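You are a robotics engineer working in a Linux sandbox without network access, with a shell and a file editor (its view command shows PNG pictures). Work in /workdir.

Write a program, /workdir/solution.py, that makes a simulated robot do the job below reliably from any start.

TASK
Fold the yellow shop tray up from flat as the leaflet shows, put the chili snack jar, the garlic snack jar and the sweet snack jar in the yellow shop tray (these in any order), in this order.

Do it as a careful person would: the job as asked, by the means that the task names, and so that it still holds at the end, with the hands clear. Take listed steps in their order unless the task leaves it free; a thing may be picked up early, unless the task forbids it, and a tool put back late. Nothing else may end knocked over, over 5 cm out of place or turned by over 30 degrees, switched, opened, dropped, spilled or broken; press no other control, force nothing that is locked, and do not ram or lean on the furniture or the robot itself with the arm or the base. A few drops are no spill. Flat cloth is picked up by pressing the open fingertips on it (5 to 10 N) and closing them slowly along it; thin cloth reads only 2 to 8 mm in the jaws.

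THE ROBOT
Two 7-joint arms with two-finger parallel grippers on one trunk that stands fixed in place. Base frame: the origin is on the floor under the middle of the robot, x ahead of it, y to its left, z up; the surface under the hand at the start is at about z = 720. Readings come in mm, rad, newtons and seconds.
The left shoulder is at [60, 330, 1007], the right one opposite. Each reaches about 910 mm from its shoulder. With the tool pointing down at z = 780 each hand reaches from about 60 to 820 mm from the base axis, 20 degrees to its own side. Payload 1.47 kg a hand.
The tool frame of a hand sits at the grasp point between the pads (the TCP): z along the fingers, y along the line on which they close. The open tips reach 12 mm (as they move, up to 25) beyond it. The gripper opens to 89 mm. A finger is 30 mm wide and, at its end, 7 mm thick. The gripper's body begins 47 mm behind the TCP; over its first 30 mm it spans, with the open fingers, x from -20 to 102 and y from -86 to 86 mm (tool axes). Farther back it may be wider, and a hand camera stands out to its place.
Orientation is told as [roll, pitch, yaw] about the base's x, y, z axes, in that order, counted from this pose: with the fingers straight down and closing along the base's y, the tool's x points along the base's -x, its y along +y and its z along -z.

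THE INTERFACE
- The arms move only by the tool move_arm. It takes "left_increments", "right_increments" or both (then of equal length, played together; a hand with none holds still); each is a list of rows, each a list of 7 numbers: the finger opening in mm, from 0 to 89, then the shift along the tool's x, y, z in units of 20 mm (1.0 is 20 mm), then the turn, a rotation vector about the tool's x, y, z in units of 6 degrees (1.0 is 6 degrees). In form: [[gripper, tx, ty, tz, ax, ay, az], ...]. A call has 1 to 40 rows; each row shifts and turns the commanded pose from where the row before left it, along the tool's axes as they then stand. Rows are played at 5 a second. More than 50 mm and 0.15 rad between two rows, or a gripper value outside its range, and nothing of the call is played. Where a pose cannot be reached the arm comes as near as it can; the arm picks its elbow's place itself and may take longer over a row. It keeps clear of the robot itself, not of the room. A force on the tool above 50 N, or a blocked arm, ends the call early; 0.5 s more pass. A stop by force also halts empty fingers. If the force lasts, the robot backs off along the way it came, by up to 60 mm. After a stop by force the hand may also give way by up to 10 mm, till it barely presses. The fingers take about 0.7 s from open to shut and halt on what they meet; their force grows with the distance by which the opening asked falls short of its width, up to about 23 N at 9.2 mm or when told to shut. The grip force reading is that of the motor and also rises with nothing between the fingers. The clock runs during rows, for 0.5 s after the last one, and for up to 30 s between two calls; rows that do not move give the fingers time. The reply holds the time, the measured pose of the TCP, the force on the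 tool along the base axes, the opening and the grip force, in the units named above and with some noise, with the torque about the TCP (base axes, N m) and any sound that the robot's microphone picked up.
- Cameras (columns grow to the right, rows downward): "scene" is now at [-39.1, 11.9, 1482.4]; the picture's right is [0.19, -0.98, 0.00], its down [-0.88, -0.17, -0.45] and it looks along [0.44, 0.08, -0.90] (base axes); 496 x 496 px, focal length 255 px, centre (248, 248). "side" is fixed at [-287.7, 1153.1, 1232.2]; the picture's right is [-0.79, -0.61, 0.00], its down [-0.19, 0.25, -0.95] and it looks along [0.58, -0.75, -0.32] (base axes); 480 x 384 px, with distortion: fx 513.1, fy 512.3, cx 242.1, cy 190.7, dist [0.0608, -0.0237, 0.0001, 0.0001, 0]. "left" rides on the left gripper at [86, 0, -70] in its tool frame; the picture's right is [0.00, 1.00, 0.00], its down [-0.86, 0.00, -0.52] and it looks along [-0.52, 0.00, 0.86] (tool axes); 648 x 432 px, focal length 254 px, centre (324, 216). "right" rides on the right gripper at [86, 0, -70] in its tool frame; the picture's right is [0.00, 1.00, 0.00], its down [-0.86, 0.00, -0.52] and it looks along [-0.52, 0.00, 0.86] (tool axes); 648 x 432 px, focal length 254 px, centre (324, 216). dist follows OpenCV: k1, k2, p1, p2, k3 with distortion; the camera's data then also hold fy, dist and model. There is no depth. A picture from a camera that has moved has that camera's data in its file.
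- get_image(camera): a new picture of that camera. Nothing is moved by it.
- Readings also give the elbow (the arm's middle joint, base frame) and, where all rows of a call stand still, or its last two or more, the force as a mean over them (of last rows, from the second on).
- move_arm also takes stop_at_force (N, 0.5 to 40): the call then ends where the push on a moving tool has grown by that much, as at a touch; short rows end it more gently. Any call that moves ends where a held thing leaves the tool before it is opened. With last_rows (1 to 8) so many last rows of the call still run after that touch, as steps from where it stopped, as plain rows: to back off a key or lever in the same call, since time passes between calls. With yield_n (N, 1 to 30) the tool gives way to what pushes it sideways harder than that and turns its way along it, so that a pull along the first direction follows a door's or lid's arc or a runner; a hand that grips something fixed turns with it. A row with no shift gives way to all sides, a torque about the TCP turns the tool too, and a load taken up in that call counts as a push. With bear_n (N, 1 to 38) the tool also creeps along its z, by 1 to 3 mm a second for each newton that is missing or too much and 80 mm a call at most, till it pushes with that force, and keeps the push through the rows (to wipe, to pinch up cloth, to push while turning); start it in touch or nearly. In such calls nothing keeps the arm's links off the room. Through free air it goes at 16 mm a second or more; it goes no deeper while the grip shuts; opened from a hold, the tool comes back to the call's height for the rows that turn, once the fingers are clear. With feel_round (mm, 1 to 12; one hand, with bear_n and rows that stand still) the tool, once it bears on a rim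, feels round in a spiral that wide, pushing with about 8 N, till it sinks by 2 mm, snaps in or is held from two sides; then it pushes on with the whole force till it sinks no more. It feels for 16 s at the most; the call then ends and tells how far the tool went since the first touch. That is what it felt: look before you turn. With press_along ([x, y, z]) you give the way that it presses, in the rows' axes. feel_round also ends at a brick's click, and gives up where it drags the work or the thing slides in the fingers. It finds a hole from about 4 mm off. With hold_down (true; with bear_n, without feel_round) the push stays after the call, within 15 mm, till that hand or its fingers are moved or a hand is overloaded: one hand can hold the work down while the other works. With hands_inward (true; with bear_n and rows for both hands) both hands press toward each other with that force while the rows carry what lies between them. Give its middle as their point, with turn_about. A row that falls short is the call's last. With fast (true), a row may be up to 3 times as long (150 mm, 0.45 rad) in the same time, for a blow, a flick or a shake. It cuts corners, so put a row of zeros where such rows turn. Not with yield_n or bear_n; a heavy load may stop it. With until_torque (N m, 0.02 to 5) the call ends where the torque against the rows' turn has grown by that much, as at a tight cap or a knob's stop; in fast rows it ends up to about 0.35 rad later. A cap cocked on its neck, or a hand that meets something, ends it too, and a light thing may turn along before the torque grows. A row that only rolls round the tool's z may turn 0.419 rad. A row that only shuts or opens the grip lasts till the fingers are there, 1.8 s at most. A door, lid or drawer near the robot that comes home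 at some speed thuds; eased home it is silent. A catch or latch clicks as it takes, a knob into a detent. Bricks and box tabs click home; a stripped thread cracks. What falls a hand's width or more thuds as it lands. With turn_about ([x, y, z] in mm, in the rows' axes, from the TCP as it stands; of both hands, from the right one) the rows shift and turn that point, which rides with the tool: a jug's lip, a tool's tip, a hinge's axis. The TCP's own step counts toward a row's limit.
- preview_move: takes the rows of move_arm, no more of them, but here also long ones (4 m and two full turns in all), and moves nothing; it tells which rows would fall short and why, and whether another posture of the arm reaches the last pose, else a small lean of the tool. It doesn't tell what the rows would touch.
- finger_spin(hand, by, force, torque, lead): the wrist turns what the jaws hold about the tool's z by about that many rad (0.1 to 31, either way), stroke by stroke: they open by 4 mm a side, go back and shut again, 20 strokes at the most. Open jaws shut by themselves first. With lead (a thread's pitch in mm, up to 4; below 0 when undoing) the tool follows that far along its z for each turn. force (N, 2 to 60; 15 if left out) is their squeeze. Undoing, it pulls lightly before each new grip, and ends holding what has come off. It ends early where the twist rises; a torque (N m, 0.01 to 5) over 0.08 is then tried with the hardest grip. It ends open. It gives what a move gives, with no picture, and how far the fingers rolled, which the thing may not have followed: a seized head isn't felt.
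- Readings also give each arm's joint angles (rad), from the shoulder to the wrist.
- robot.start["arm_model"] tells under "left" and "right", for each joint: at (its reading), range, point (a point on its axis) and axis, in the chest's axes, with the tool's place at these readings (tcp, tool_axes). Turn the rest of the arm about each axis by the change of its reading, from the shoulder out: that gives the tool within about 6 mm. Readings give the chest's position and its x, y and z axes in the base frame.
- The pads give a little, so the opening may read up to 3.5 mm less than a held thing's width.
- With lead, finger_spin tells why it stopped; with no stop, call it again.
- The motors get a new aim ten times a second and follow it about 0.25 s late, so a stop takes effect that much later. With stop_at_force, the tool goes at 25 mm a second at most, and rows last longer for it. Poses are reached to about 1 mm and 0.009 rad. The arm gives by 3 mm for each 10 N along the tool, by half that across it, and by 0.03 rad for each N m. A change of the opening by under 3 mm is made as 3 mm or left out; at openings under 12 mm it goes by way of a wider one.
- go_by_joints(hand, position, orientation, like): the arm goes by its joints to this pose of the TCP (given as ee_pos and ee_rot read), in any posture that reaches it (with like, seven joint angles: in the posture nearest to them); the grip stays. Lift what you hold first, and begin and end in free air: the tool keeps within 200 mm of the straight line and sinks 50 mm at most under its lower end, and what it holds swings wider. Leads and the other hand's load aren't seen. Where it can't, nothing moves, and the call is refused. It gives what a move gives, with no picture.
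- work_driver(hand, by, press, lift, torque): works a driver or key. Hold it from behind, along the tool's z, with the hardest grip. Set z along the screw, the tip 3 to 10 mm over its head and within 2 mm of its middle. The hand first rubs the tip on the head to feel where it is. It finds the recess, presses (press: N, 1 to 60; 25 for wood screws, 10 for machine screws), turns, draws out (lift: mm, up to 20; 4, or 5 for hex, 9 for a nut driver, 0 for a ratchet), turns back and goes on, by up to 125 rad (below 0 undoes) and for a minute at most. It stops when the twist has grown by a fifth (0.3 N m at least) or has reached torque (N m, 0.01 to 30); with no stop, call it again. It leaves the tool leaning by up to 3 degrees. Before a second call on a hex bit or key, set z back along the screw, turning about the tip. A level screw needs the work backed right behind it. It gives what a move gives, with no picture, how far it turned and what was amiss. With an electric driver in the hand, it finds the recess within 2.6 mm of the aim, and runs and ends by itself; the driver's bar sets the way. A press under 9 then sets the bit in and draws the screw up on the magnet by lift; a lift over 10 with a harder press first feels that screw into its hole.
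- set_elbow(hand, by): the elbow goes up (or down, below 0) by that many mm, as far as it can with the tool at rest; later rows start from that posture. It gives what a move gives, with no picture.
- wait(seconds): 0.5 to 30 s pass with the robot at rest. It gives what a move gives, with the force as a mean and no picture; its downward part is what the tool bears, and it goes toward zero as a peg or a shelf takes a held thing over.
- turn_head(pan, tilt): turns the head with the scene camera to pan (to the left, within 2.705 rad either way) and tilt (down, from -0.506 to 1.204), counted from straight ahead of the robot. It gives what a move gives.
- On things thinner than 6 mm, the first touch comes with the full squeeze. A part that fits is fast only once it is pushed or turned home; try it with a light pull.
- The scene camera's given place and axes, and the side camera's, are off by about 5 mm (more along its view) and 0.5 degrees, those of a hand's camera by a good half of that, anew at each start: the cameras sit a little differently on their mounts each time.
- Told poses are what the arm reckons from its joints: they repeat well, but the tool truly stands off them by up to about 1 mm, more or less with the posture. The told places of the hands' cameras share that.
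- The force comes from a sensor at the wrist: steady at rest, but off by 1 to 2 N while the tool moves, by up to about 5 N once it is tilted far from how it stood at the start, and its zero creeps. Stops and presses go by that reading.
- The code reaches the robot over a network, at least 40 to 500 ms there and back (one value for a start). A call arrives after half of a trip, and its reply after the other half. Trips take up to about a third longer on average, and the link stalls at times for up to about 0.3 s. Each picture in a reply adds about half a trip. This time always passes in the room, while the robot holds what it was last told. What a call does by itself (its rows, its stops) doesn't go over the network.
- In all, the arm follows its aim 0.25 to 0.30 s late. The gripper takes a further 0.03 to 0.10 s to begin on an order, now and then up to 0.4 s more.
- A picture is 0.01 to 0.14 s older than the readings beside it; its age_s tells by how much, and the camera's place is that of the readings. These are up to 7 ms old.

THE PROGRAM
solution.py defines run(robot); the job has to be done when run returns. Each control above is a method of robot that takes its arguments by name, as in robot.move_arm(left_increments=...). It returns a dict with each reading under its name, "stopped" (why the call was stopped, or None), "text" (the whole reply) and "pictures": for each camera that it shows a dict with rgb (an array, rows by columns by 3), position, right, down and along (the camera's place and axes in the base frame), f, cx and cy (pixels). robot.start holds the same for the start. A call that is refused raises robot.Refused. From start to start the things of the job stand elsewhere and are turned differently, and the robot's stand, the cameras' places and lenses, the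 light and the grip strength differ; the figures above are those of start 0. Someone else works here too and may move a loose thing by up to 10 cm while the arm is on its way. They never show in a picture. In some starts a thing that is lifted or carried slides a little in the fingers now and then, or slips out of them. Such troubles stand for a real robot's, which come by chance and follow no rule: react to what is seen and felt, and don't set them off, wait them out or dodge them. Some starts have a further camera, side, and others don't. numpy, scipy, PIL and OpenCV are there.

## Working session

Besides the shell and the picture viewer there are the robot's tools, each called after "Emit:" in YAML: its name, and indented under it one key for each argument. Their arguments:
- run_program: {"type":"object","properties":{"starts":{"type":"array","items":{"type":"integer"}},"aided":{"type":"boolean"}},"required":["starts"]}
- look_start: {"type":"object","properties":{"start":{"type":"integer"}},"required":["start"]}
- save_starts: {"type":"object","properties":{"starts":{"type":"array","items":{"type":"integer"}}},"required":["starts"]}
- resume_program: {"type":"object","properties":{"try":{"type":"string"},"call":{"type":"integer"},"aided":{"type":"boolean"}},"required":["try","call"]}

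Start 0 reads:
time: 0.0
left_ee_pos: [565.8, 354.4, 1010.5]
left_ee_rot: [0.0, -0.002, 0.002]
left_ft_force: [0.0, 0.0, 0.0]
left_wrist_torque: [0.0, 0.0, 0.0]
left_width: 88.8
left_gripper_force: 0.1
left_joint angles: [1.888, -0.86, -1.419, 1.735, -0.848, 1.576, -2.601]
left_elbow: [177.1, 520.0, 1204.1]
right_ee_pos: [454.4, -88.4, 996.3]
right_ee_rot: [0.0, 0.0, -0.002]
right_ft_force: [0.0, 0.0, 0.0]
right_wrist_torque: [0.0, 0.0, 0.0]
right_width: 88.8
right_gripper_force: 0.0
right_joint angles: [0.473, -0.042, 0.075, 2.004, 0.003, 1.18, -2.594]
right_elbow: [94.1, -308.0, 1302.0]
chest position: [-0.0, -0.0, 1007.0]
chest axes: [[1.0, 0.0, 0.0], [0.0, 1.0, 0.0], [0.0, 0.0, 1.0]]
head pan, tilt: [0.187, 1.108]
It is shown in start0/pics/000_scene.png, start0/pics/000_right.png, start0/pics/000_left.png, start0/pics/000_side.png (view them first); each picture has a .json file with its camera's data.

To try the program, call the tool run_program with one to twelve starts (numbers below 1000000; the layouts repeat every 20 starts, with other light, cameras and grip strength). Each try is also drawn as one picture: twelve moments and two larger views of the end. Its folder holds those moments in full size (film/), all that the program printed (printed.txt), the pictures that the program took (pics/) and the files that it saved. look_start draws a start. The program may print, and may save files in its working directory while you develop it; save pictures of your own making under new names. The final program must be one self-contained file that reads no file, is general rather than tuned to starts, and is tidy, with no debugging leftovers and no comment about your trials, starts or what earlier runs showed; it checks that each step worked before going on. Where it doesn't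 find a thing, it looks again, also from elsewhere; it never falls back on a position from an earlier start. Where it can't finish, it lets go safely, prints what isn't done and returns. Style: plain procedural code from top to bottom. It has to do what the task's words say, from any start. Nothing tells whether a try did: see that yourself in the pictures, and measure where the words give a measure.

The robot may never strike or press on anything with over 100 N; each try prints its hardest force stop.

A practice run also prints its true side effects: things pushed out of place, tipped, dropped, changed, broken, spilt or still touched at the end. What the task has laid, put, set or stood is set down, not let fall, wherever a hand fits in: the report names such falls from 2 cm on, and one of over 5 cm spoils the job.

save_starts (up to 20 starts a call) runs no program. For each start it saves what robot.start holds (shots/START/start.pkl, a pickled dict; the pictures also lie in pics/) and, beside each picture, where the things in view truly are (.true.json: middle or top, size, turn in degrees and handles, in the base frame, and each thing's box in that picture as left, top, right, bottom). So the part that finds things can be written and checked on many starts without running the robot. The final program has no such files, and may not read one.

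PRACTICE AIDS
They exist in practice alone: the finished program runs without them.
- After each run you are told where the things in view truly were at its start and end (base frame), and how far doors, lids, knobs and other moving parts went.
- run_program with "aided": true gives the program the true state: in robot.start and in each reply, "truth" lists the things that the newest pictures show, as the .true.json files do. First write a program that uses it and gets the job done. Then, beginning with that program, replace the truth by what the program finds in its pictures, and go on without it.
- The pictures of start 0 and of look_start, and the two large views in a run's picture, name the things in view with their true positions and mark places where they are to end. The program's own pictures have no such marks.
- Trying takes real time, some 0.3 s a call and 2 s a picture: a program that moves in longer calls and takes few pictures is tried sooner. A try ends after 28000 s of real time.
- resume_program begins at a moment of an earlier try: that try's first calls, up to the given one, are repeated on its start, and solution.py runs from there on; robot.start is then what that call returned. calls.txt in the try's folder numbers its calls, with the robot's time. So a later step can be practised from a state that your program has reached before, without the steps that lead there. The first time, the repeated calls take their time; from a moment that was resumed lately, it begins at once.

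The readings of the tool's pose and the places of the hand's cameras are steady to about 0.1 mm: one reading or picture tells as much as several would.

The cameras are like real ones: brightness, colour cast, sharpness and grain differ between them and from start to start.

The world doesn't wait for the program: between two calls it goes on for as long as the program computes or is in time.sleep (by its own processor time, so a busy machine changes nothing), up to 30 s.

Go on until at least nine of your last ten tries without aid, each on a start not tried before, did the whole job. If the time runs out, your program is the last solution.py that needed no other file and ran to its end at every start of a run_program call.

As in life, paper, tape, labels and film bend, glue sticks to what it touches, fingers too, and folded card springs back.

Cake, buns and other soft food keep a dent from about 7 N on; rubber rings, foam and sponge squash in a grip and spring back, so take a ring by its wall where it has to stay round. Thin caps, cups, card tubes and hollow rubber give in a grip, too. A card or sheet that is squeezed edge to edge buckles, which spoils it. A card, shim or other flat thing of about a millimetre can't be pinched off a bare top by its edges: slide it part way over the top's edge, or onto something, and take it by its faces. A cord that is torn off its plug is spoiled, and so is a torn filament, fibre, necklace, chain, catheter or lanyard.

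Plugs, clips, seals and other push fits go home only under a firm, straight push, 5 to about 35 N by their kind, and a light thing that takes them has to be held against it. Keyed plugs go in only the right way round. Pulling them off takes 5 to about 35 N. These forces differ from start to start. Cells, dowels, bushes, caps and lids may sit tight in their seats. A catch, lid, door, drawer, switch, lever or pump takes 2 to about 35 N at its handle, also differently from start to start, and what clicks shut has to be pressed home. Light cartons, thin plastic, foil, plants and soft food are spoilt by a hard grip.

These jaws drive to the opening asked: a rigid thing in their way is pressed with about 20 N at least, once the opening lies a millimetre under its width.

```bash
cd /workdir; ls -laR . | head -50; cat start0/pics/*.json; nproc; free -g; python3 -c "import cv2, scipy, numpy; print(cv2.__version__, scipy.__version__, numpy.__version__)"
```

```text
.:
total 16
drwxr-xr-x  4 agent agent 4096 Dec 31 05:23 .
drwxr-xr-x 22 root  root  4096 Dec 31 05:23 ..
drwxr-xr-x  2 agent agent 4096 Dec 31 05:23 pics
drwxr-xr-x  3 agent agent 4096 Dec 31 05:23 start0

./pics:
total 8
drwxr-xr-x 2 agent agent 4096 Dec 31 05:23 .
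drwxr-xr-x 4 agent agent 4096 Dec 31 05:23 ..

./start0:
total 12
drwxr-xr-x 3 agent agent 4096 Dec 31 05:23 .
drwxr-xr-x 4 agent agent 4096 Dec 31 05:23 ..
drwxr-xr-x 2 agent agent 4096 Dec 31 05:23 pics

./start0/pics:
total 1496
drwxr-xr-x 2 agent agent   4096 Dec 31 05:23 .
drwxr-xr-x 3 agent agent   4096 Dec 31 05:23 ..
-rw-r--r-- 1 agent agent    195 Jan  1  1970 000_left.json
-rw-r--r-- 1 agent agent 415708 Jan  1  1970 000_left.png
-rw-r--r-- 1 agent agent    192 Jan  1  1970 000_right.json
-rw-r--r-- 1 agent agent 460757 Jan  1  1970 000_right.png
-rw-r--r-- 1 agent agent    192 Jan  1  1970 000_scene.json
-rw-r--r-- 1 agent agent 351231 Jan  1  1970 000_scene.png
-rw-r--r-- 1 agent agent    276 Jan  1  1970 000_side.json
-rw-r--r-- 1 agent agent 270813 Jan  1  1970 000_side.png
{"position": [479.8, 354.9, 1079.6], "right": [-0.0006, 1.0, -0.0006], "down": [0.8553, 0.0009, 0.5182], "along": [0.5182, -0.0002, -0.8553], "f": 254.4, "cx": 324.0, "cy": 216.0, "age_s": 0.041}{"position": [368.2, -88.3, 1066.2], "right": [0.002, 1.0, 0.0004], "down": [0.8556, -0.002, 0.5175], "along": [0.5175, -0.0006, -0.8556], "f": 254.4, "cx": 324.0, "cy": 216.0, "age_s": 0.038}{"position": [-39.1, 11.9, 1482.4], "right": [0.1861, -0.9825, 0.0], "down": [-0.8794, -0.1666, -0.446], "along": [0.4382, 0.083, -0.895], "f": 254.6, "cx": 248.0, "cy": 248.0, "age_s": 0.035}{"position": [-287.7, 1153.1, 1232.2], "right": [-0.7937, -0.6084, 0.0], "down": [-0.1947, 0.254, -0.9474], "along": [0.5763, -0.7519, -0.3201], "f": 513.1, "cx": 242.1, "cy": 190.7, "fy": 512.3, "dist": [0.0608, -0.0237, 0.0001, 0.0001, 0], "model": "radial", "age_s": 0.089}2
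               total        used        free      shared  buff/cache   available
Mem:               3           0           3           0           0           3
Swap:              0           0           0
4.12.0 1.16.1 2.3.5
```

View /workdir/start0/pics/000_scene.png

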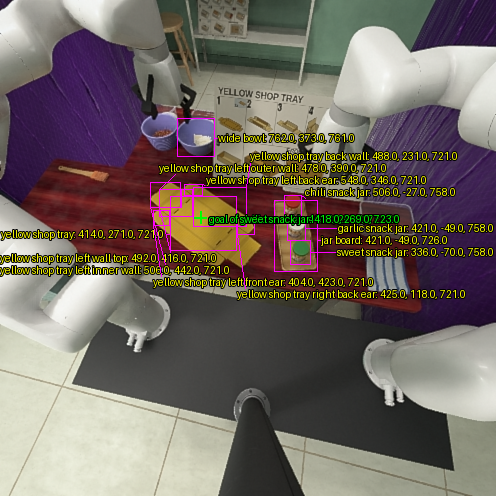

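View /workdir/start0/pics/000_right.png

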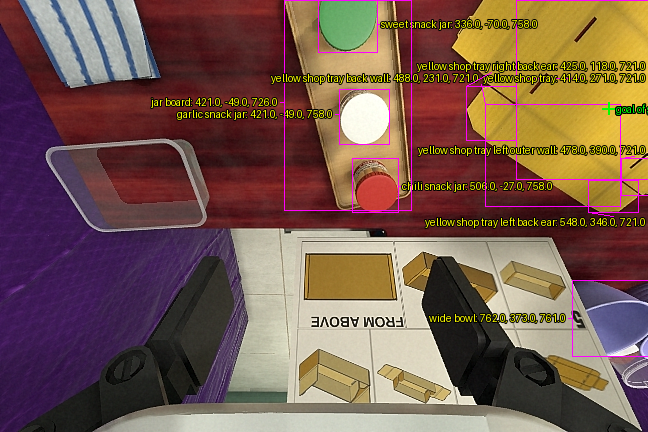

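View /workdir/start0/pics/000_left.png

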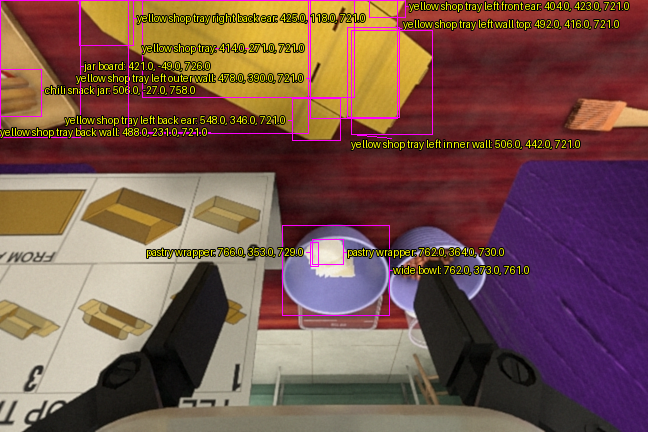

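View /workdir/start0/pics/000_side.png

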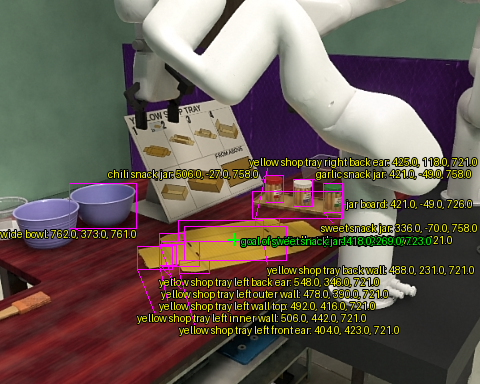

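Emit:
save_starts:
  starts: [0,1,2,3,4,5,6,7,8,9,10,11,12,13,14,15,16,17,18,19]

```text
shots/0: start.pkl, pics/000_scene.true.json, pics/000_right.true.json, pics/000_left.true.json, pics/000_side.true.json
shots/1: start.pkl, pics/000_scene.true.json, pics/000_right.true.json, pics/000_left.true.json, pics/000_side.true.json
shots/2: start.pkl, pics/000_scene.true.json, pics/000_right.true.json, pics/000_left.true.json, pics/000_side.true.json
shots/3: start.pkl, pics/000_scene.true.json, pics/000_right.true.json, pics/000_left.true.json, pics/000_side.true.json
shots/4: start.pkl, pics/000_scene.true.json, pics/000_right.true.json, pics/000_left.true.json, pics/000_side.true.json
shots/5: start.pkl, pics/000_scene.true.json, pics/000_right.true.json, pics/000_left.true.json, pics/000_side.true.json
shots/6: start.pkl, pics/000_scene.true.json, pics/000_right.true.json, pics/000_left.true.json, pics/000_side.true.json
shots/7: start.pkl, pics/000_scene.true.json, pics/000_right.true.json, pics/000_left.true.json, pics/000_side.true.json
shots/8: start.pkl, pics/000_scene.true.json, pics/000_right.true.json, pics/000_left.true.json, pics/000_side.true.json
shots/9: start.pkl, pics/000_scene.true.json, pics/000_right.true.json, pics/000_left.true.json, pics/000_side.true.json
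shots/10: start.pkl, pics/000_scene.true.json, pics/000_right.true.json, pics/000_left.true.json, pics/000_side.true.json
shots/11: start.pkl, pics/000_scene.true.json, pics/000_right.true.json, pics/000_left.true.json, pics/000_side.true.json
shots/12: start.pkl, pics/000_scene.true.json, pics/000_right.true.json, pics/000_left.true.json, pics/000_side.true.json
shots/13: start.pkl, pics/000_scene.true.json, pics/000_right.true.json, pics/000_left.true.json, pics/000_side.true.json
shots/14: start.pkl, pics/000_scene.true.json, pics/000_right.true.json, pics/000_left.true.json, pics/000_side.true.json
shots/15: start.pkl, pics/000_scene.true.json, pics/000_right.true.json, pics/000_left.true.json, pics/000_side.true.json
shots/16: start.pkl, pics/000_scene.true.json, pics/000_right.true.json, pics/000_left.true.json, pics/000_side.true.json
shots/17: start.pkl, pics/000_scene.true.json, pics/000_right.true.json, pics/000_left.true.json, pics/000_side.true.json
shots/18: start.pkl, pics/000_scene.true.json, pics/000_right.true.json, pics/000_left.true.json, pics/000_side.true.json
shots/19: start.pkl, pics/000_scene.true.json, pics/000_right.true.json, pics/000_left.true.json, pics/000_side.true.json
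```

```bash
cd /workdir; ls shots/0 shots/0/pics; cat shots/0/pics/000_scene.true.json; echo; python3 -c "
import pickle
d=pickle.load(open('shots/0/start.pkl','rb'))
for k,v in d.items():
    if k=='pictures':
        for c,p in v.items(): print(c,{a:(b if a!='rgb' else b.shape) for a,b in p.items()})
    else: print(k,repr(v))
"
```

```text
shots/0:
pics
start.pkl

shots/0/pics:
000_left.json
000_left.png
000_left.true.json
000_right.json
000_right.png
000_right.true.json
000_scene.json
000_scene.png
000_scene.true.json
000_side.json
000_side.png
000_side.true.json
{"time_s": 0.0, "things": [{"name": "yellow shop tray", "centre": [414.0, 271.0, 721.0], "size": [216.0, 113.0, 3.0], "yaw": -118.0, "tilt": 0, "foot_top_z": [720.0, 723.0], "box": [170, 196, 236, 250]}, {"name": "chili snack jar", "centre": [506.0, -27.0, 758.0], "size": [50.0, 50.0, 68.0], "yaw": -76.0, "tilt": 0, "foot_top_z": [724.0, 792.0], "box": [284, 195, 301, 218]}, {"name": "yellow shop tray inside", "top": [418.0, 269.0, 723.0], "size": [172.0, 86.0], "yaw": -118.0}, {"name": "garlic snack jar", "centre": [421.0, -49.0, 758.0], "size": [50.0, 50.0, 68.0], "yaw": -76.0, "tilt": 0, "foot_top_z": [724.0, 792.0], "box": [287, 216, 305, 240]}, {"name": "sweet snack jar", "centre": [336.0, -70.0, 758.0], "size": [50.0, 50.0, 68.0], "yaw": -76.0, "tilt": 0, "foot_top_z": [724.0, 792.0], "box": [290, 240, 310, 264]}, {"name": "jar board", "centre": [421.0, -49.0, 726.0], "size": [110.0, 270.0, 12.0], "yaw": -76.0, "tilt": 0, "foot_top_z": [720.0, 732.0], "box": [274, 200, 317, 271]}, {"name": "yellow shop tray left back ear", "centre": [548.0, 346.0, 721.0], "handles": [[554.0, 366.0, 721.0]], "moves": "turns", "axis": [0.88, -0.47, 0.0], "pivot": [538.0, 324.0, 721.0], "now": 0.0, "shut_open": [90.0, 0.0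], "box": [184, 184, 202, 195]}, {"name": "yellow shop tray left outer wall", "centre": [478.0, 390.0, 721.0], "moves": "turns", "axis": [0.88, -0.47, 0.0], "pivot": [466.0, 366.0, 721.0], "now": 0.0, "shut_open": [90.0, 0.0], "box": [159, 189, 192, 216]}, {"name": "yellow shop tray left wall top", "centre": [492.0, 416.0, 721.0], "moves": "turns", "axis": [0.88, -0.47, 0.0], "pivot": [491.0, 413.0, 721.0], "now": -0.0, "shut_open": [90.0, 0.0], "box": [159, 189, 181, 207]}, {"name": "yellow shop tray left inner wall", "centre": [506.0, 442.0, 721.0], "handles": [[515.0, 458.0, 721.0]], "moves": "turns", "axis": [0.88, -0.47, 0.0], "pivot": [494.0, 419.0, 721.0], "now": -0.0, "shut_open": [90.0, 0.0], "box": [150, 182, 180, 207]}, {"name": "wide bowl", "centre": [762.0, 373.0, 761.0], "size": [158.0, 158.0, 82.0], "yaw": 90.0, "tilt": 0, "foot_top_z": [720.0, 802.0], "box": [177, 118, 214, 156]}, {"name": "yellow shop tray back wall", "centre": [488.0, 231.0, 721.0], "moves": "turns", "axis": [-0.47, -0.88, 0.0], "pivot": [464.0, 244.0, 721.0], "now": -0.0, "shut_open": [90.0, 0.0], "box": [193, 187, 246, 226]}, {"name": "yellow shop tray left front ear", "centre": [404.0, 423.0, 721.0], "handles": [[416.0, 439.0, 721.0]], "moves": "turns", "axis": [0.88, -0.47, 0.0], "pivot": [390.0, 403.0, 721.0], "now": -0.0, "shut_open": [90.0, 0.0], "box": [153, 210, 169, 225]}, {"name": "pastry wrapper", "centre": [762.0, 364.0, 730.0], "corners": [[734.0, 375.0, 726.0], [753.0, 334.0, 730.0], [791.0, 354.0, 732.0], [775.0, 390.0, 728.0]], "top_z": 732.0, "own_corners": [[791.0, 354.0, 732.0], [775.0, 390.0, 728.0], [736.0, 377.0, 726.0], [753.0, 334.0, 730.0]], "lies_open": 1.0}, {"name": "yellow shop tray right back ear", "centre": [425.0, 118.0, 721.0], "handles": [[412.0, 102.0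, 721.0]], "moves": "turns", "axis": [-0.88, 0.47, 0.0], "pivot": [439.0, 139.0, 721.0], "now": -0.0, "shut_open": [90.0, 0.0], "box": [237, 217, 254, 234]}, {"name": "pastry wrapper", "centre": [766.0, 353.0, 729.0], "corners": [[739.0, 369.0, 725.0], [743.0, 331.0, 729.0], [794.0, 336.0, 735.0], [787.0, 375.0, 728.0]], "top_z": 735.0, "own_corners": [[794.0, 336.0, 735.0], [787.0, 375.0, 728.0], [739.0, 369.0, 725.0], [743.0, 331.0, 729.0]], "lies_open": 1.0}]}
stopped None
text 'time: 0.0\nleft_ee_pos: [565.8, 354.4, 1010.5]\nleft_ee_rot: [0.0, -0.002, 0.002]\nleft_ft_force: [0.0, 0.0, 0.0]\nleft_wrist_torque: [0.0, 0.0, 0.0]\nleft_width: 88.8\nleft_gripper_force: 0.1\nleft_joint angles: [1.888, -0.86, -1.419, 1.735, -0.848, 1.576, -2.601]\nleft_elbow: [177.1, 520.0, 1204.1]\nright_ee_pos: [454.4, -88.4, 996.3]\nright_ee_rot: [0.0, 0.0, -0.002]\nright_ft_force: [0.0, 0.0, 0.0]\nright_wrist_torque: [0.0, 0.0, 0.0]\nright_width: 88.8\nright_gripper_force: 0.0\nright_joint angles: [0.473, -0.042, 0.075, 2.004, 0.003, 1.18, -2.594]\nright_elbow: [94.1, -308.0, 1302.0]\nchest position: [-0.0, -0.0, 1007.0]\nchest axes: [[1.0, 0.0, 0.0], [0.0, 1.0, 0.0], [0.0, 0.0, 1.0]]\nhead pan, tilt: [0.187, 1.108]'
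time 0.0
left_ee_pos [565.8, 354.4, 1010.5]
left_ee_rot [0.0, -0.002, 0.002]
left_ft_force [0.0, 0.0, 0.0]
left_wrist_torque [0.0, 0.0, 0.0]
left_width 88.8
left_gripper_force 0.1
left_joint angles [1.888, -0.86, -1.419, 1.735, -0.848, 1.576, -2.601]
left_elbow [177.1, 520.0, 1204.1]
right_ee_pos [454.4, -88.4, 996.3]
right_ee_rot [0.0, 0.0, -0.002]
right_ft_force [0.0, 0.0, 0.0]
right_wrist_torque [0.0, 0.0, 0.0]
right_width 88.8
right_gripper_force 0.0
right_joint angles [0.473, -0.042, 0.075, 2.004, 0.003, 1.18, -2.594]
right_elbow [94.1, -308.0, 1302.0]
chest position [-0.0, -0.0, 1007.0]
chest axes [[1.0, 0.0, 0.0], [0.0, 1.0, 0.0], [0.0, 0.0, 1.0]]
head pan, tilt [0.187, 1.108]
scene {'position': array([ -39.1,   11.9, 1482.4]), 'right': array([ 0.1861, -0.9825,  0.    ]), 'down': array([-0.8794, -0.1666, -0.446 ]), 'along': array([ 0.4382,  0.083 , -0.895 ]), 'f': 254.6, 'cx': 248.0, 'cy': 248.0, 'age_s': 0.035, 'rgb': (496, 496, 3)}
right {'position': array([ 368.2,  -88.3, 1066.2]), 'right': array([2.e-03, 1.e+00, 4.e-04]), 'down': array([ 0.8556, -0.002 ,  0.5175]), 'along': array([ 5.175e-01, -6.000e-04, -8.556e-01]), 'f': 254.4, 'cx': 324.0, 'cy': 216.0, 'age_s': 0.038, 'rgb': (432, 648, 3)}
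left {'position': array([ 479.8,  354.9, 1079.6]), 'right': array([-6.e-04,  1.e+00, -6.e-04]), 'down': array([0.8553, 0.0009, 0.5182]), 'along': array([ 5.182e-01, -2.000e-04, -8.553e-01]), 'f': 254.4, 'cx': 324.0, 'cy': 216.0, 'age_s': 0.041, 'rgb': (432, 648, 3)}
side {'position': array([-287.7, 1153.1, 1232.2]), 'right': array([-0.7937, -0.6084,  0.    ]), 'down': array([-0.1947,  0.254 , -0.9474]), 'along': array([ 0.5763, -0.7519, -0.3201]), 'f': 513.1, 'cx': 242.1, 'cy': 190.7, 'fy': 512.3, 'dist': array([ 0.0608, -0.0237,  0.0001,  0.0001,  0.    ]), 'model': 'radial', 'age_s': 0.089, 'rgb': (384, 480, 3)}
arm_model {'left': {'at': [1.88827, -0.86097, -1.41913, 1.73556, -0.84806, 1.57586, -2.59984], 'range': [[-3.05433, 3.05433], [-2.02458, 2.05949], [-3.05433, 3.05433], [-0.05236, 3.15905], [-3.05433, 3.05433], [-1.65806, 3.10669], [-3.05433, 3.05433]], 'point': [[60.0, 330.0, 0.0], [60.0, 330.0, 0.0], [129.4, 541.1, 190.9], [177.1, 520.0, 196.9], [500.3, 393.7, 250.3], [500.3, 393.7, 250.3], [565.6, 354.5, 153.4]], 'axis': [[0.0, 0.0, -1.0], [0.95, -0.3122, 0.0], [-0.2368, -0.7206, -0.6517], [0.3446, 0.5648, -0.7498], [-0.8573, 0.5148, -0.0061], [0.5148, 0.8573, 0.0003], [-0.0011, 0.0003, 1.0]], 'slides': [False, False, False, False, False, False, False], 'tcp': [565.8, 354.5, 3.6], 'tool_axes': [[-1.0, -0.001, -0.0011], [-0.001, 1.0, -0.0003], [0.0011, -0.0003, -1.0]]}, 'right': {'at': [0.47368, -0.04189, 0.07435, 2.00346, 0.00401, 1.17949, -2.59373], 'range': [[-3.05433, 3.05433], [-2.02458, 2.05949], [-3.05433, 3.05433], [-0.05236, 3.15905], [-3.05433, 3.05433], [-1.65806, 3.10669], [-3.05433, 3.05433]], 'point': [[60.0, -330.0, 0.0], [60.0, -330.0, 0.0], [49.1, -335.6, 292.7], [93.8, -308.3, 294.9], [389.4, -128.1, 236.1], [389.4, -128.1, 236.1], [454.4, -88.5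, 139.1]], 'axis': [[0.0, 0.0, 1.0], [-0.4562, 0.8899, 0.0], [-0.0373, -0.0191, 0.9991], [-0.521, 0.8536, -0.0031], [0.7898, 0.4807, -0.381], [-0.5197, 0.8543, 0.0005], [0.0002, 0.0007, -1.0]], 'slides': [False, False, False, False, False, False, False], 'tcp': [454.4, -88.4, -10.7], 'tool_axes': [[-1.0, 0.0014, -0.0001], [0.0014, 1.0, 0.0007], [0.0002, 0.0007, -1.0]]}}
```

```bash
cd /workdir; mkdir -p v; python3 -c "
import cv2,numpy as np
ims=[cv2.imread(f'shots/{i}/pics/000_scene.png') for i in range(20)]
print([i.shape for i in ims])
for k in range(2):
    t=[]
    for i in range(10*k,10*k+10):
        im=cv2.resize(ims[i],(496,496))[40:340].copy(); cv2.putText(im,str(i),(5,25),0,1,(255,255,0),2); t.append(im)
    t+= [np.zeros_like(t[0])]*2
    cv2.imwrite(f'v/all{k}.png',np.vstack([np.hstack(t[r*3:r*3+3]) for r in range(4)]))
"
```

```text
[(496, 496, 3), (496, 496, 3), (496, 496, 3), (496, 496, 3), (496, 496, 3), (496, 496, 3), (496, 496, 3), (496, 496, 3), (496, 496, 3), (496, 496, 3), (496, 496, 3), (496, 496, 3), (496, 496, 3), (496, 496, 3), (496, 496, 3), (496, 496, 3), (496, 496, 3), (496, 496, 3), (496, 496, 3), (496, 496, 3)]
```

View /workdir/v/all0.png

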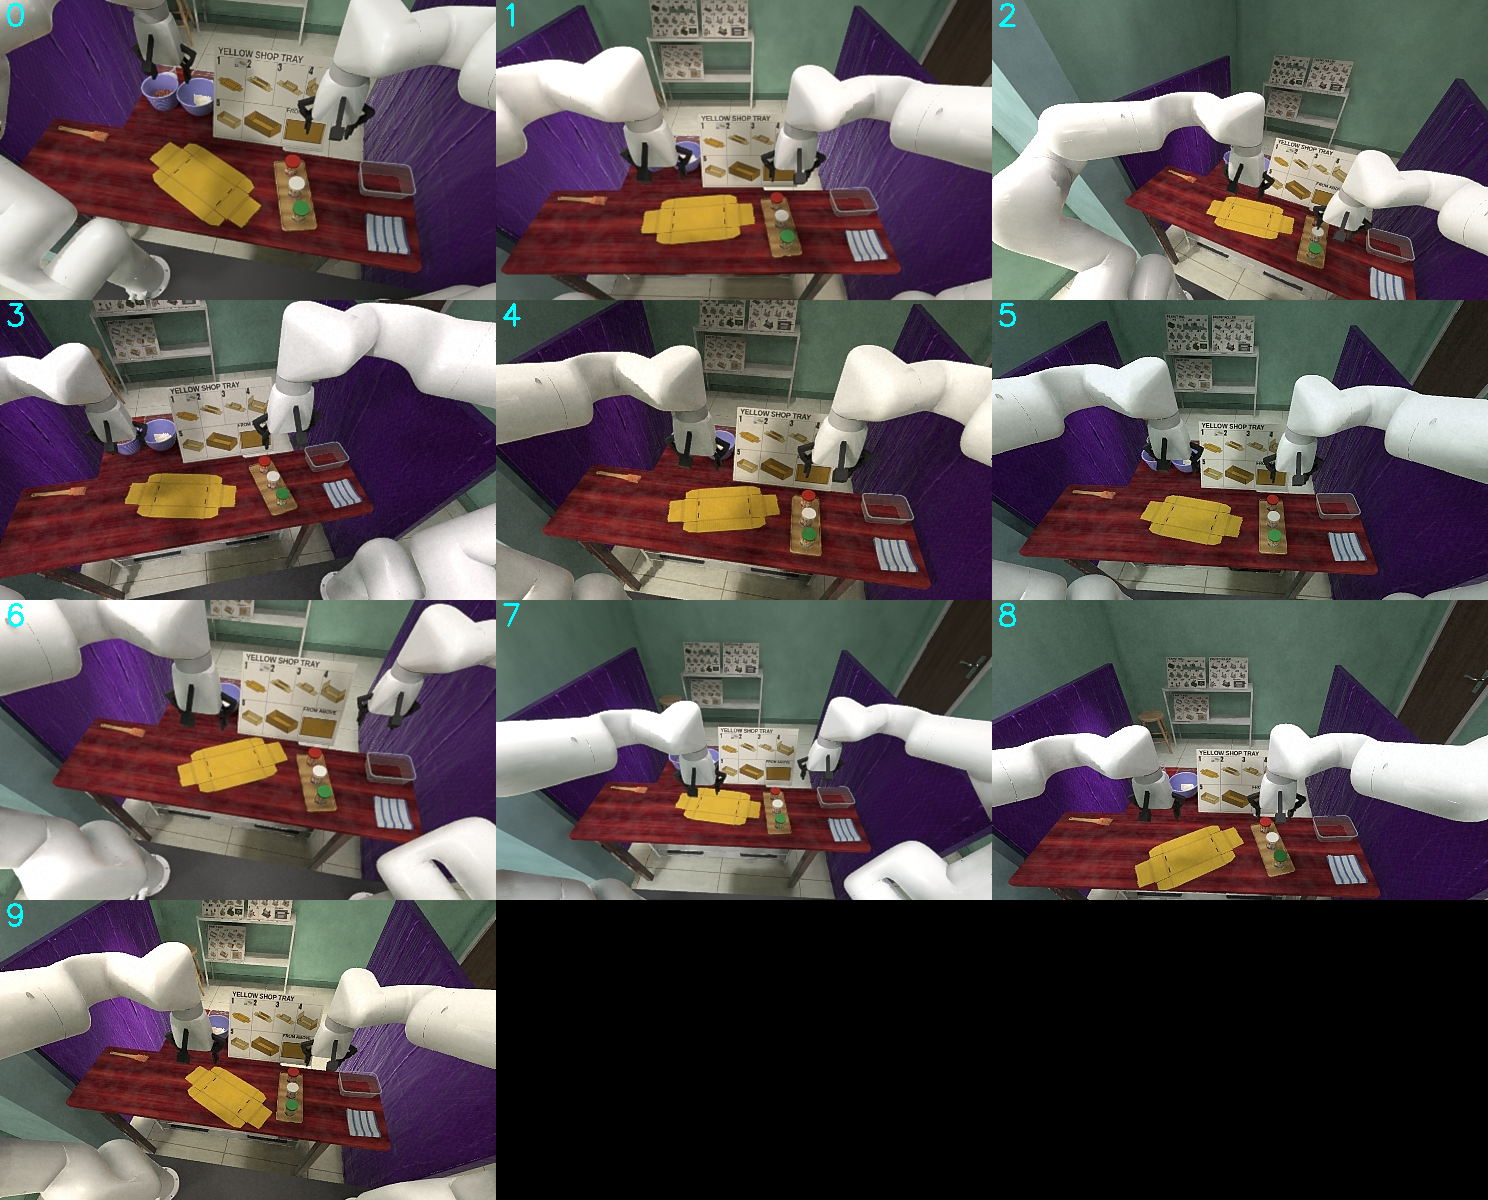

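View /workdir/v/all1.png

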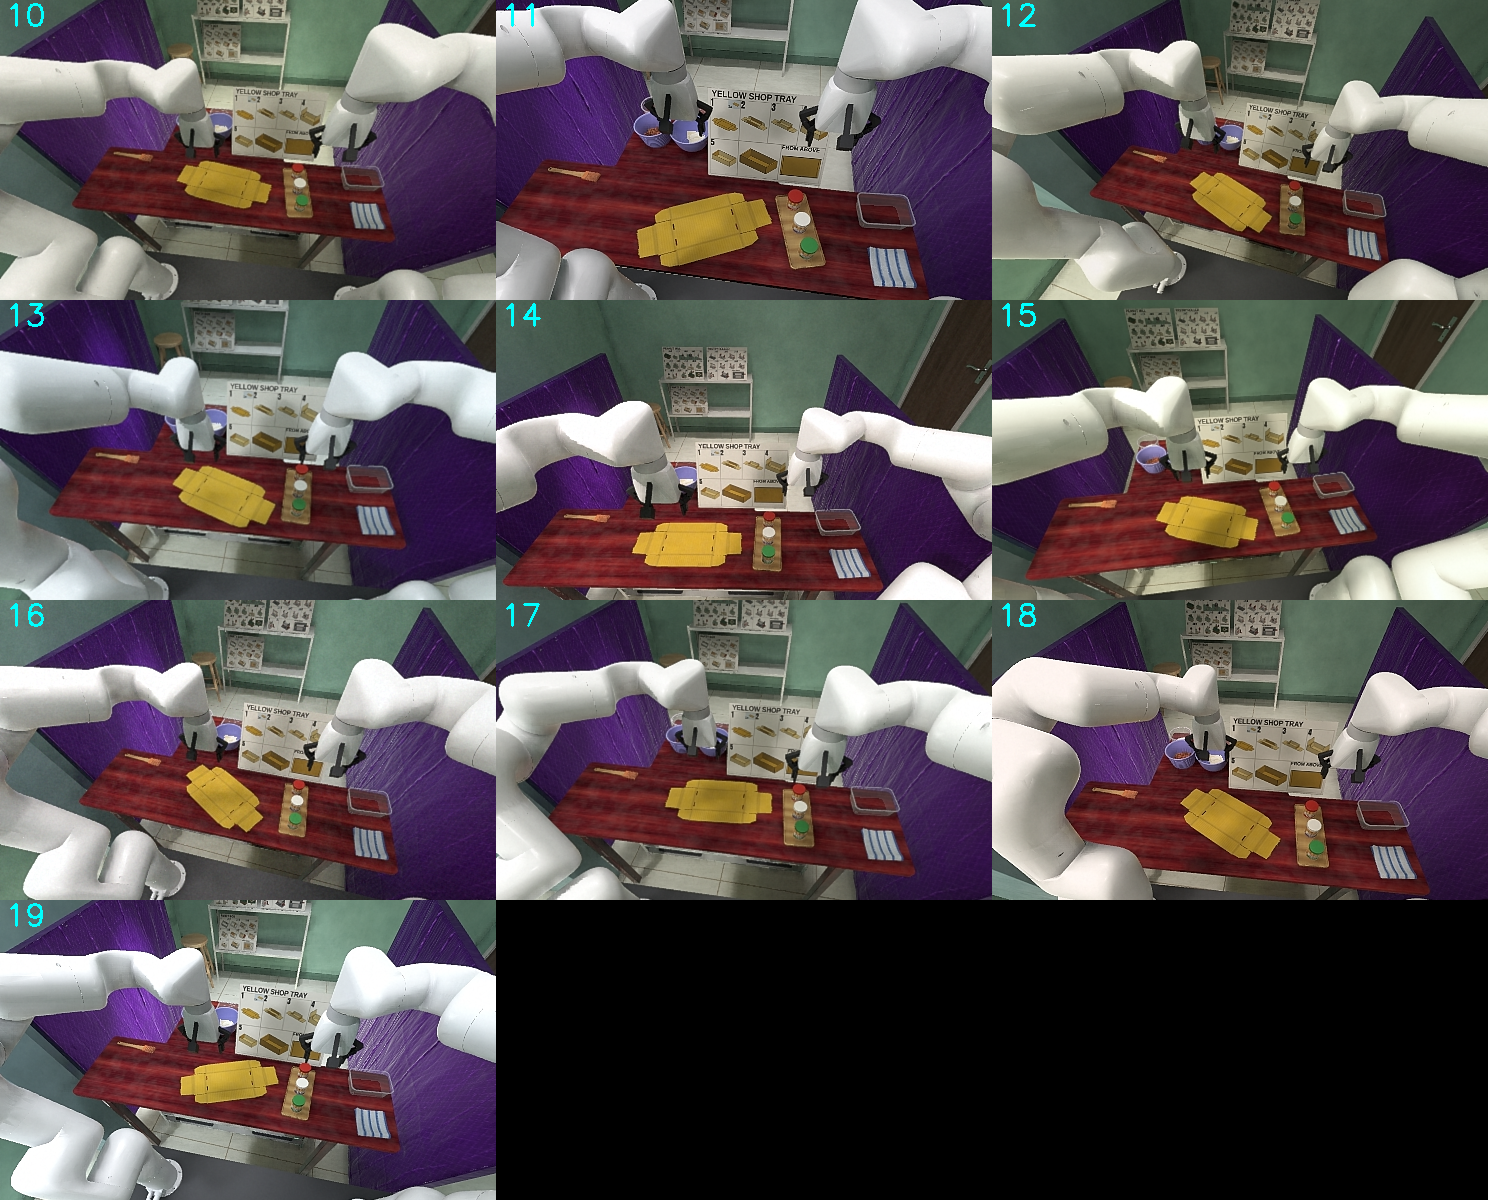

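```bash
cd /workdir; cat > tt.py <<'E'
import json,glob,pickle
def truth(s):
    T={}
    for f in glob.glob(f'/workdir/shots/{s}/pics/*.true.json'):
        for t in json.load(open(f))['things']: T[t['name']]=t
    return T
if __name__=='__main__':
  for s in range(20):
    T=truth(s); d=pickle.load(open(f'shots/{s}/start.pkl','rb'))
    t=T['yellow shop tray']; b=T['jar board']
    print(s,t['centre'],t['size'],t['yaw'],T['yellow shop tray inside']['size'],'|',b['centre'],b['yaw'],T['chili snack jar']['size'], d['chest position'], [ (n,T[n].get('centre'),T[n].get('size'),T[n].get('yaw')) for n in T if 'leaf' in n])
  for n,t in sorted(truth(0).items()):
    if 'tray' in n: print({k:v for k,v in t.items() if k!='box'})
E
python3 tt.py
```

```text
0 [414.0, 271.0, 721.0] [216.0, 113.0, 3.0] -118.0 [172.0, 86.0] | [421.0, -49.0, 726.0] -76.0 [50.0, 50.0, 68.0] [-0.0, -0.0, 1007.0] []
1 [503.0, 183.0, 721.0] [216.0, 113.0, 3.0] -84.0 [172.0, 86.0] | [466.0, -139.0, 726.0] -83.0 [50.0, 50.0, 68.0] [-0.1, 0.0, 1007.0] []
2 [579.0, 276.0, 721.0] [216.0, 113.0, 3.0] -82.0 [172.0, 86.0] | [573.0, -50.0, 726.0] -86.0 [50.0, 50.0, 68.0] [0.1, 0.2, 1006.9] []
3 [545.0, 148.0, 721.0] [216.0, 113.0, 3.0] -103.0 [172.0, 86.0] | [516.0, -224.0, 726.0] -81.0 [50.0, 50.0, 68.0] [0.1, -0.0, 1007.0] []
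4 [543.0, 186.0, 721.0] [216.0, 113.0, 3.0] -77.0 [172.0, 86.0] | [515.0, -140.0, 726.0] -90.0 [50.0, 50.0, 68.0] [-0.1, 0.1, 1006.8] []
5 [481.0, 245.0, 721.0] [216.0, 113.0, 3.0] -99.0 [172.0, 86.0] | [464.0, -106.0, 726.0] -90.0 [50.0, 50.0, 68.0] [-0.1, -0.1, 1007.2] []
6 [551.0, 169.0, 721.0] [216.0, 113.0, 3.0] -62.0 [172.0, 86.0] | [519.0, -166.0, 726.0] -77.0 [50.0, 50.0, 68.0] [0.1, 0.2, 1006.9] [('shop tray leaflet', [815.0, -27.0, 853.0], [420.0, 193.0, 265.0], -90.0)]
7 [604.0, 169.0, 721.0] [216.0, 113.0, 3.0] -96.0 [172.0, 86.0] | [572.0, -133.0, 726.0] -86.0 [50.0, 50.0, 68.0] [-0.1, -0.1, 1006.9] []
8 [477.0, 221.0, 721.0] [216.0, 113.0, 3.0] -61.0 [172.0, 86.0] | [525.0, -111.0, 726.0] -74.0 [50.0, 50.0, 68.0] [-0.1, 0.1, 1007.1] []
9 [486.0, 192.0, 721.0] [216.0, 113.0, 3.0] -119.0 [172.0, 86.0] | [519.0, -95.0, 726.0] -90.0 [50.0, 50.0, 68.0] [0.0, 0.0, 1007.0] []Traceback (most recent call last):
  File "/workdir/tt.py", line 10, in <module>
    t=T['yellow shop tray']; b=T['jar board']
                               ~^^^^^^^^^^^^^
KeyError: 'jar board'
```

```bash
cd /workdir; cat > tt.py <<'E'
import json,glob,pickle
import numpy as np
def truth(s):
    T={}
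    for f in glob.glob(f'/workdir/shots/{s}/pics/*.true.json'):
        for t in json.load(open(f))['things']: T[t['name']]=t
    return T
if __name__=='__main__':
  acc={}
  for s in range(20):
    T=truth(s); d=pickle.load(open(f'shots/{s}/start.pkl','rb'))
    t=T['yellow shop tray']; b=T.get('jar board',{})
    if s>9: print(s,t['centre'],t['size'],t['yaw'],'|',b.get('centre'),b.get('yaw'), [ (T[n].get('centre'),T[n].get('yaw')) for n in T if 'leaf' in n], T.get('wide bowl',{}).get('centre'))
    a=np.radians(t['yaw']); R=np.array([[np.cos(a),-np.sin(a),0],[np.sin(a),np.cos(a),0],[0,0,1]]); c=np.array(t['centre'])
    for n,u in T.items():
        if 'yellow' in n:
            for k in ('centre','pivot','top','handles'):
                if k in u: acc.setdefault((n,k),[]).append((np.array(u[k]).reshape(-1)[:3]-c)@R)
            if 'axis' in u: acc.setdefault((n,'axis'),[]).append(np.array(u['axis'])@R)
            if 'now' in u: acc.setdefault((n,'now'),[]).append([u['now']]+u['shut_open'])
  for k in sorted(acc): print(k[0][17:],k[1],len(acc[k]),np.round(np.mean(acc[k],0),1),np.round(np.std(acc[k],0).max(),1))
  names=set()
  for s in range(20): names|=set(truth(s))
  print(names)
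E
python3 tt.py; python3 -c "
import cv2
im=cv2.imread('shots/11/pics/000_scene.png')[110:320,120:350]
cv2.imwrite('v/a.png',cv2.resize(im,None,fx=5,fy=5,interpolation=cv2.INTER_CUBIC))"
```

```text
10 [530.0, 193.0, 721.0] [216.0, 113.0, 3.0] -100.0 | None None [] None
11 [340.0, 194.0, 721.0] [216.0, 113.0, 3.0] -66.0 | [374.0, -116.0, 726.0] -75.0 [([656.0, 19.0, 853.0], -90.0)] [712.0, 323.0, 761.0]
12 [439.0, 217.0, 721.0] [216.0, 113.0, 3.0] -113.0 | [469.0, -86.0, 726.0] -81.0 [([765.0, 23.0, 853.0], -90.0)] None
13 [491.0, 167.0, 721.0] [216.0, 113.0, 3.0] -110.0 | [519.0, -147.0, 726.0] -95.0 [] None
14 [514.0, 243.0, 721.0] [216.0, 113.0, 3.0] -89.0 | [524.0, -88.0, 726.0] -95.0 [([815.0, 23.0, 853.0], -90.0)] None
15 [453.0, 70.0, 721.0] [216.0, 113.0, 3.0] -109.0 | [472.0, -257.0, 726.0] -84.0 [] None
16 [472.0, 258.0, 721.0] [216.0, 113.0, 3.0] -122.0 | [474.0, -82.0, 726.0] -89.0 [] None
17 [554.0, 185.0, 721.0] [216.0, 113.0, 3.0] -86.0 | [515.0, -141.0, 726.0] -87.0 [] None
18 [449.0, 115.0, 721.0] [216.0, 113.0, 3.0] -120.0 | [417.0, -214.0, 726.0] -90.0 [] [762.0, 223.0, 761.0]
19 [529.0, 218.0, 721.0] [216.0, 113.0, 3.0] -70.0 | [525.0, -101.0, 726.0] -94.0 [] None
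 centre 20 [0. 0. 0.] 0.0
back wall axis 15 [ 1. -0.  0.] 0.0
back wall centre 15 [ 0.2 83.2  0. ] 0.5
back wall now 15 [ 0. 90.  0.] 0.0
back wall pivot 15 [ 0.2 56.6  0. ] 0.4
front wall axis 18 [-1.  0.  0.] 0.0
front wall centre 18 [ -0.3 -83.2   0. ] 0.5
front wall now 18 [ 0. 90.  0.] 0.0
front wall pivot 18 [ -0.2 -56.5   0. ] 0.5
inside top 20 [-0.  4.  2.] 0.5
left back ear axis 15 [0. 1. 0.] 0.0
left back ear centre 15 [-129.4   82.     0. ] 0.8
left back ear handles 15 [-149.4   78.     0. ] 0.9
left back ear now 15 [ 0. 90.  0.] 0.0
left back ear pivot 15 [-104.7   83.8    0. ] 0.8
left front ear axis 19 [0. 1. 0.] 0.0
left front ear centre 19 [-129.7  -81.5    0. ] 0.8
left front ear handles 19 [-149.5  -77.7    0. ] 1.0
left front ear now 19 [ 0. 90.  0.] 0.0
left front ear pivot 19 [-105.   -83.6    0. ] 0.6
left inner wall axis 13 [0. 1. 0.] 0.0
left inner wall centre 13 [-194.1    0.3    0. ] 1.3
left inner wall handles 13 [-212.3    0.3    0. ] 1.3
left inner wall now 13 [ 0. 90.  0.] 0.0
left inner wall pivot 13 [-1.679e+02  1.000e-01  0.000e+00] 1.2
left outer wall axis 20 [0. 1. 0.] 0.0
left outer wall centre 20 [-134.9    0.2    0. ] 0.7
left outer wall now 20 [ 0. 90.  0.] 0.0
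left outer wall pivot 20 [-108.2    0.3    0. ] 0.8
left wall top axis 15 [0. 1. 0.] 0.0
left wall top centre 15 [-164.7    0.2    0. ] 0.8
left wall top now 15 [ 0. 90.  0.] 0.0
left wall top pivot 15 [-161.2    0.4    0. ] 0.9
right back ear axis 13 [-0. -1.  0.] 0.0
right back ear centre 13 [129.7  81.6   0. ] 1.0
right back ear handles 13 [149.6  77.5   0. ] 0.8
right back ear now 13 [ 0. 90.  0.] 0.0
right back ear pivot 13 [105.   83.5   0. ] 0.7
right front ear axis 14 [-0. -1.  0.] 0.0
right front ear centre 14 [129.4 -82.    0. ] 0.8
right front ear handles 14 [149.3 -78.3   0. ] 0.9
right front ear now 14 [ 0. 90.  0.] 0.0
right front ear pivot 14 [104.8 -84.1   0. ] 0.6
right inner wall axis 11 [ 0. -1.  0.] 0.0
right inner wall centre 11 [194.1  -0.2   0. ] 0.9
right inner wall handles 11 [ 2.125e+02 -2.000e-01  0.000e+00] 1.1
right inner wall now 11 [ 0. 90.  0.] 0.0
right inner wall pivot 11 [168.1  -0.2   0. ] 0.9
right outer wall axis 16 [-0. -1.  0.] 0.0
right outer wall centre 16 [135.   -0.3   0. ] 0.9
right outer wall now 16 [ 0. 90.  0.] 0.0
right outer wall pivot 16 [108.3  -0.3   0. ] 0.7
right wall top axis 9 [ 0. -1.  0.] 0.0
right wall top centre 9 [ 1.649e+02 -1.000e-01  0.000e+00] 0.7
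right wall top now 9 [ 0. 90.  0.] 0.0
right wall top pivot 9 [161.2  -0.2   0. ] 0.9
{'yellow shop tray left wall top', 'jar board', 'garlic snack jar', 'yellow shop tray front wall', 'yellow shop tray', 'yellow shop tray left back ear', 'dish cloth', 'yellow shop tray inside', 'yellow shop tray right front ear', 'yellow shop tray left inner wall', 'yellow shop tray right inner wall', 'yellow shop tray back wall', 'yellow shop tray right back ear', 'chili snack jar', 'shop tray leaflet', 'food container', 'yellow shop tray left outer wall', 'yellow shop tray left front ear', 'sweet snack jar', 'yellow shop tray right wall top', 'wide bowl', 'yellow shop tray right outer wall', 'pastry wrapper'}
```

View /workdir/v/a.png

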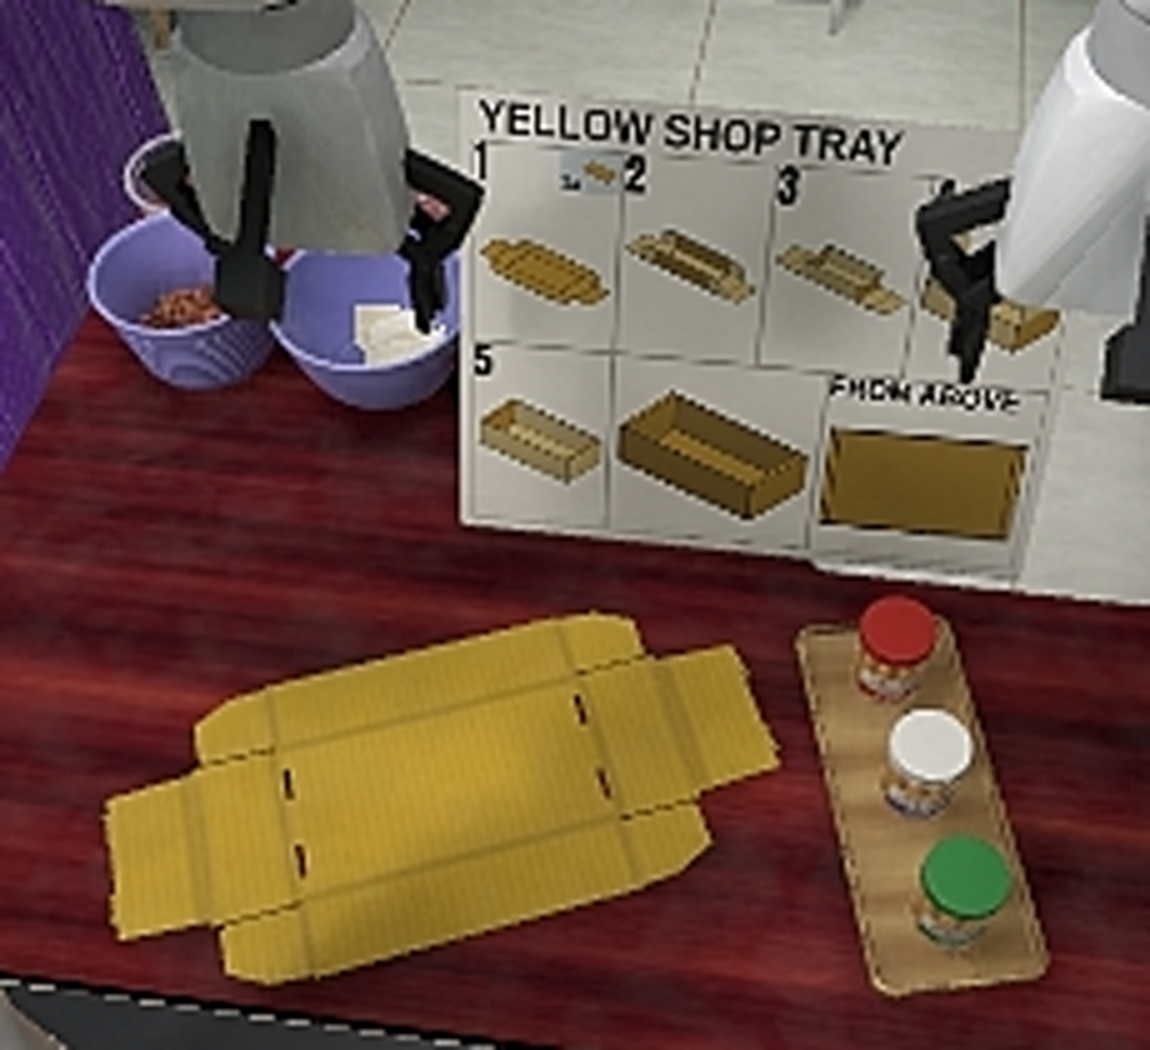

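```bash
cd /workdir; mkdir -p dev; cat > dev/lib0.py <<'E'
import numpy as np, cv2, pickle
from scipy.spatial.transform import Rotation as Rot
np.set_printoptions(precision=1, suppress=True, linewidth=200)
DOWN = np.diag([-1.0, 1.0, -1.0])
S = {}
def unit(v):
    v=np.asarray(v,float); return v/np.linalg.norm(v)
def rot(axis,deg): return Rot.from_rotvec(unit(axis)*np.radians(deg)).as_matrix()
X,Y,Z=np.eye(3)
def pose_of(r,h):
    return np.array(r[h+'_ee_pos'],float), Rot.from_euler('xyz',r[h+'_ee_rot']).as_matrix()@DOWN
def begin(robot):
    S['robot']=robot; S['last']=robot.start
    for h in ('left','right'):
        p,R=pose_of(robot.start,h); S[h]=(p,R,float(np.clip(robot.start[h+'_width'],0,89)))
def path(h,way,step=25,turn=7.5):
    p,R,g=S[h]; out=[]
    for w in way:
        q,Q,k=w[:3]
        q=p if q is None else np.asarray(q,float); Q=R if Q is None else Q; k=g if k is None else k
        st=w[3] if len(w)>3 else step
        rv=Rot.from_matrix(R.T@Q).as_rotvec()
        n=max(1,int(np.ceil(max(np.linalg.norm(q-p)/st,np.degrees(np.linalg.norm(rv))/turn)-1e-6)))
        for i in range(1,n+1): out.append((p+(q-p)*i/n,R@Rot.from_rotvec(rv*i/n).as_matrix(),k))
        p,R,g=q,Q,k
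    return out
def rows_of(h,ps):
    p,R,g=S[h]; rows=[]
    for q,Q,k in ps:
        rows.append([float(k)]+list(map(float,R.T@(q-p)/20))+list(map(float,np.degrees(Rot.from_matrix(R.T@Q).as_rotvec())/6)))
        p,R=q,Q
    return rows
def move(left=None,right=None,step=25,quiet=False,**kw):
    P={h:path(h,w,step) for h,w in (('left',left),('right',right)) if w}
    n=max(map(len,P.values()))
    for h in P: P[h]+= [P[h][-1]]*(n-len(P[h]))
    for i in range(0,n,40):
        r=S['robot'].move_arm(**{h+'_increments':rows_of(h,P[h][i:i+40]) for h in P},**kw)
        S['last']=r
        for h in P:
            S[h]=P[h][i:i+40][-1]
            p,R=pose_of(r,h)
            if not quiet: print(f" t={r['time']:.1f}",h[0],'p',loc(p),'err',locv(p-S[h][0]),'rot %.1f'%np.degrees(Rot.from_matrix(R.T@S[h][1]).magnitude()),'F',locv(r[h+'_ft_force']),'w',r[h+'_width'],r['stopped'] or '',r.get('sound') or '')
            if r['stopped'] or 'bear_n' in kw or 'yield_n' in kw: S[h]=(p,R,S[h][2])
        if r['stopped']: break
    return r
def loc(p): return (np.array(p)-S['c'])@S['T'] if 'T' in S else np.array(p)
def locv(p): return np.array(p)@S['T'] if 'T' in S else np.array(p)
def snap(cam):
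    r=S['robot'].get_image(camera=cam); return r
E
cat > dev/e1.py <<'E'
def run(robot):
    begin(robot)
    r=move(left=[([430,230,960],DOWN,89)],right=[([500,-130,1000],DOWN,89)])
    print(r['text']); print(r.keys(), list(r['pictures']))
    r=snap('left'); print(r['text'],[t['name'] for t in r.get('truth',[])])
    move(left=[([430,330,1000],DOWN,89)],right=[([560,20,960],rot(Y,-25)@DOWN,89)])
    snap('right')
    move(left=[([430,330,1000],DOWN,89)],right=[([575,20,1020],rot(Y,-20)@DOWN,89)])
    snap('right')
    # look at the left gripper
    move(left=[([380,200,850],rot(Z,90)@DOWN,0)],right=[([380,60,1000],rot(Z,90)@DOWN,89)])
    move(right=[([380,130,930],rot(Z,90)@rot(Y,-55)@DOWN,89)])
    snap('right')
    move(left=[(None,None,40)]*5); snap('right')
    move(left=[(None,None,89)]*5); snap('right')
    move(left=[(None,DOWN,0)]); snap('right'); snap('left');snap('scene')
E
cat dev/lib0.py dev/e1.py > solution.py
```

```text
(no output)
```

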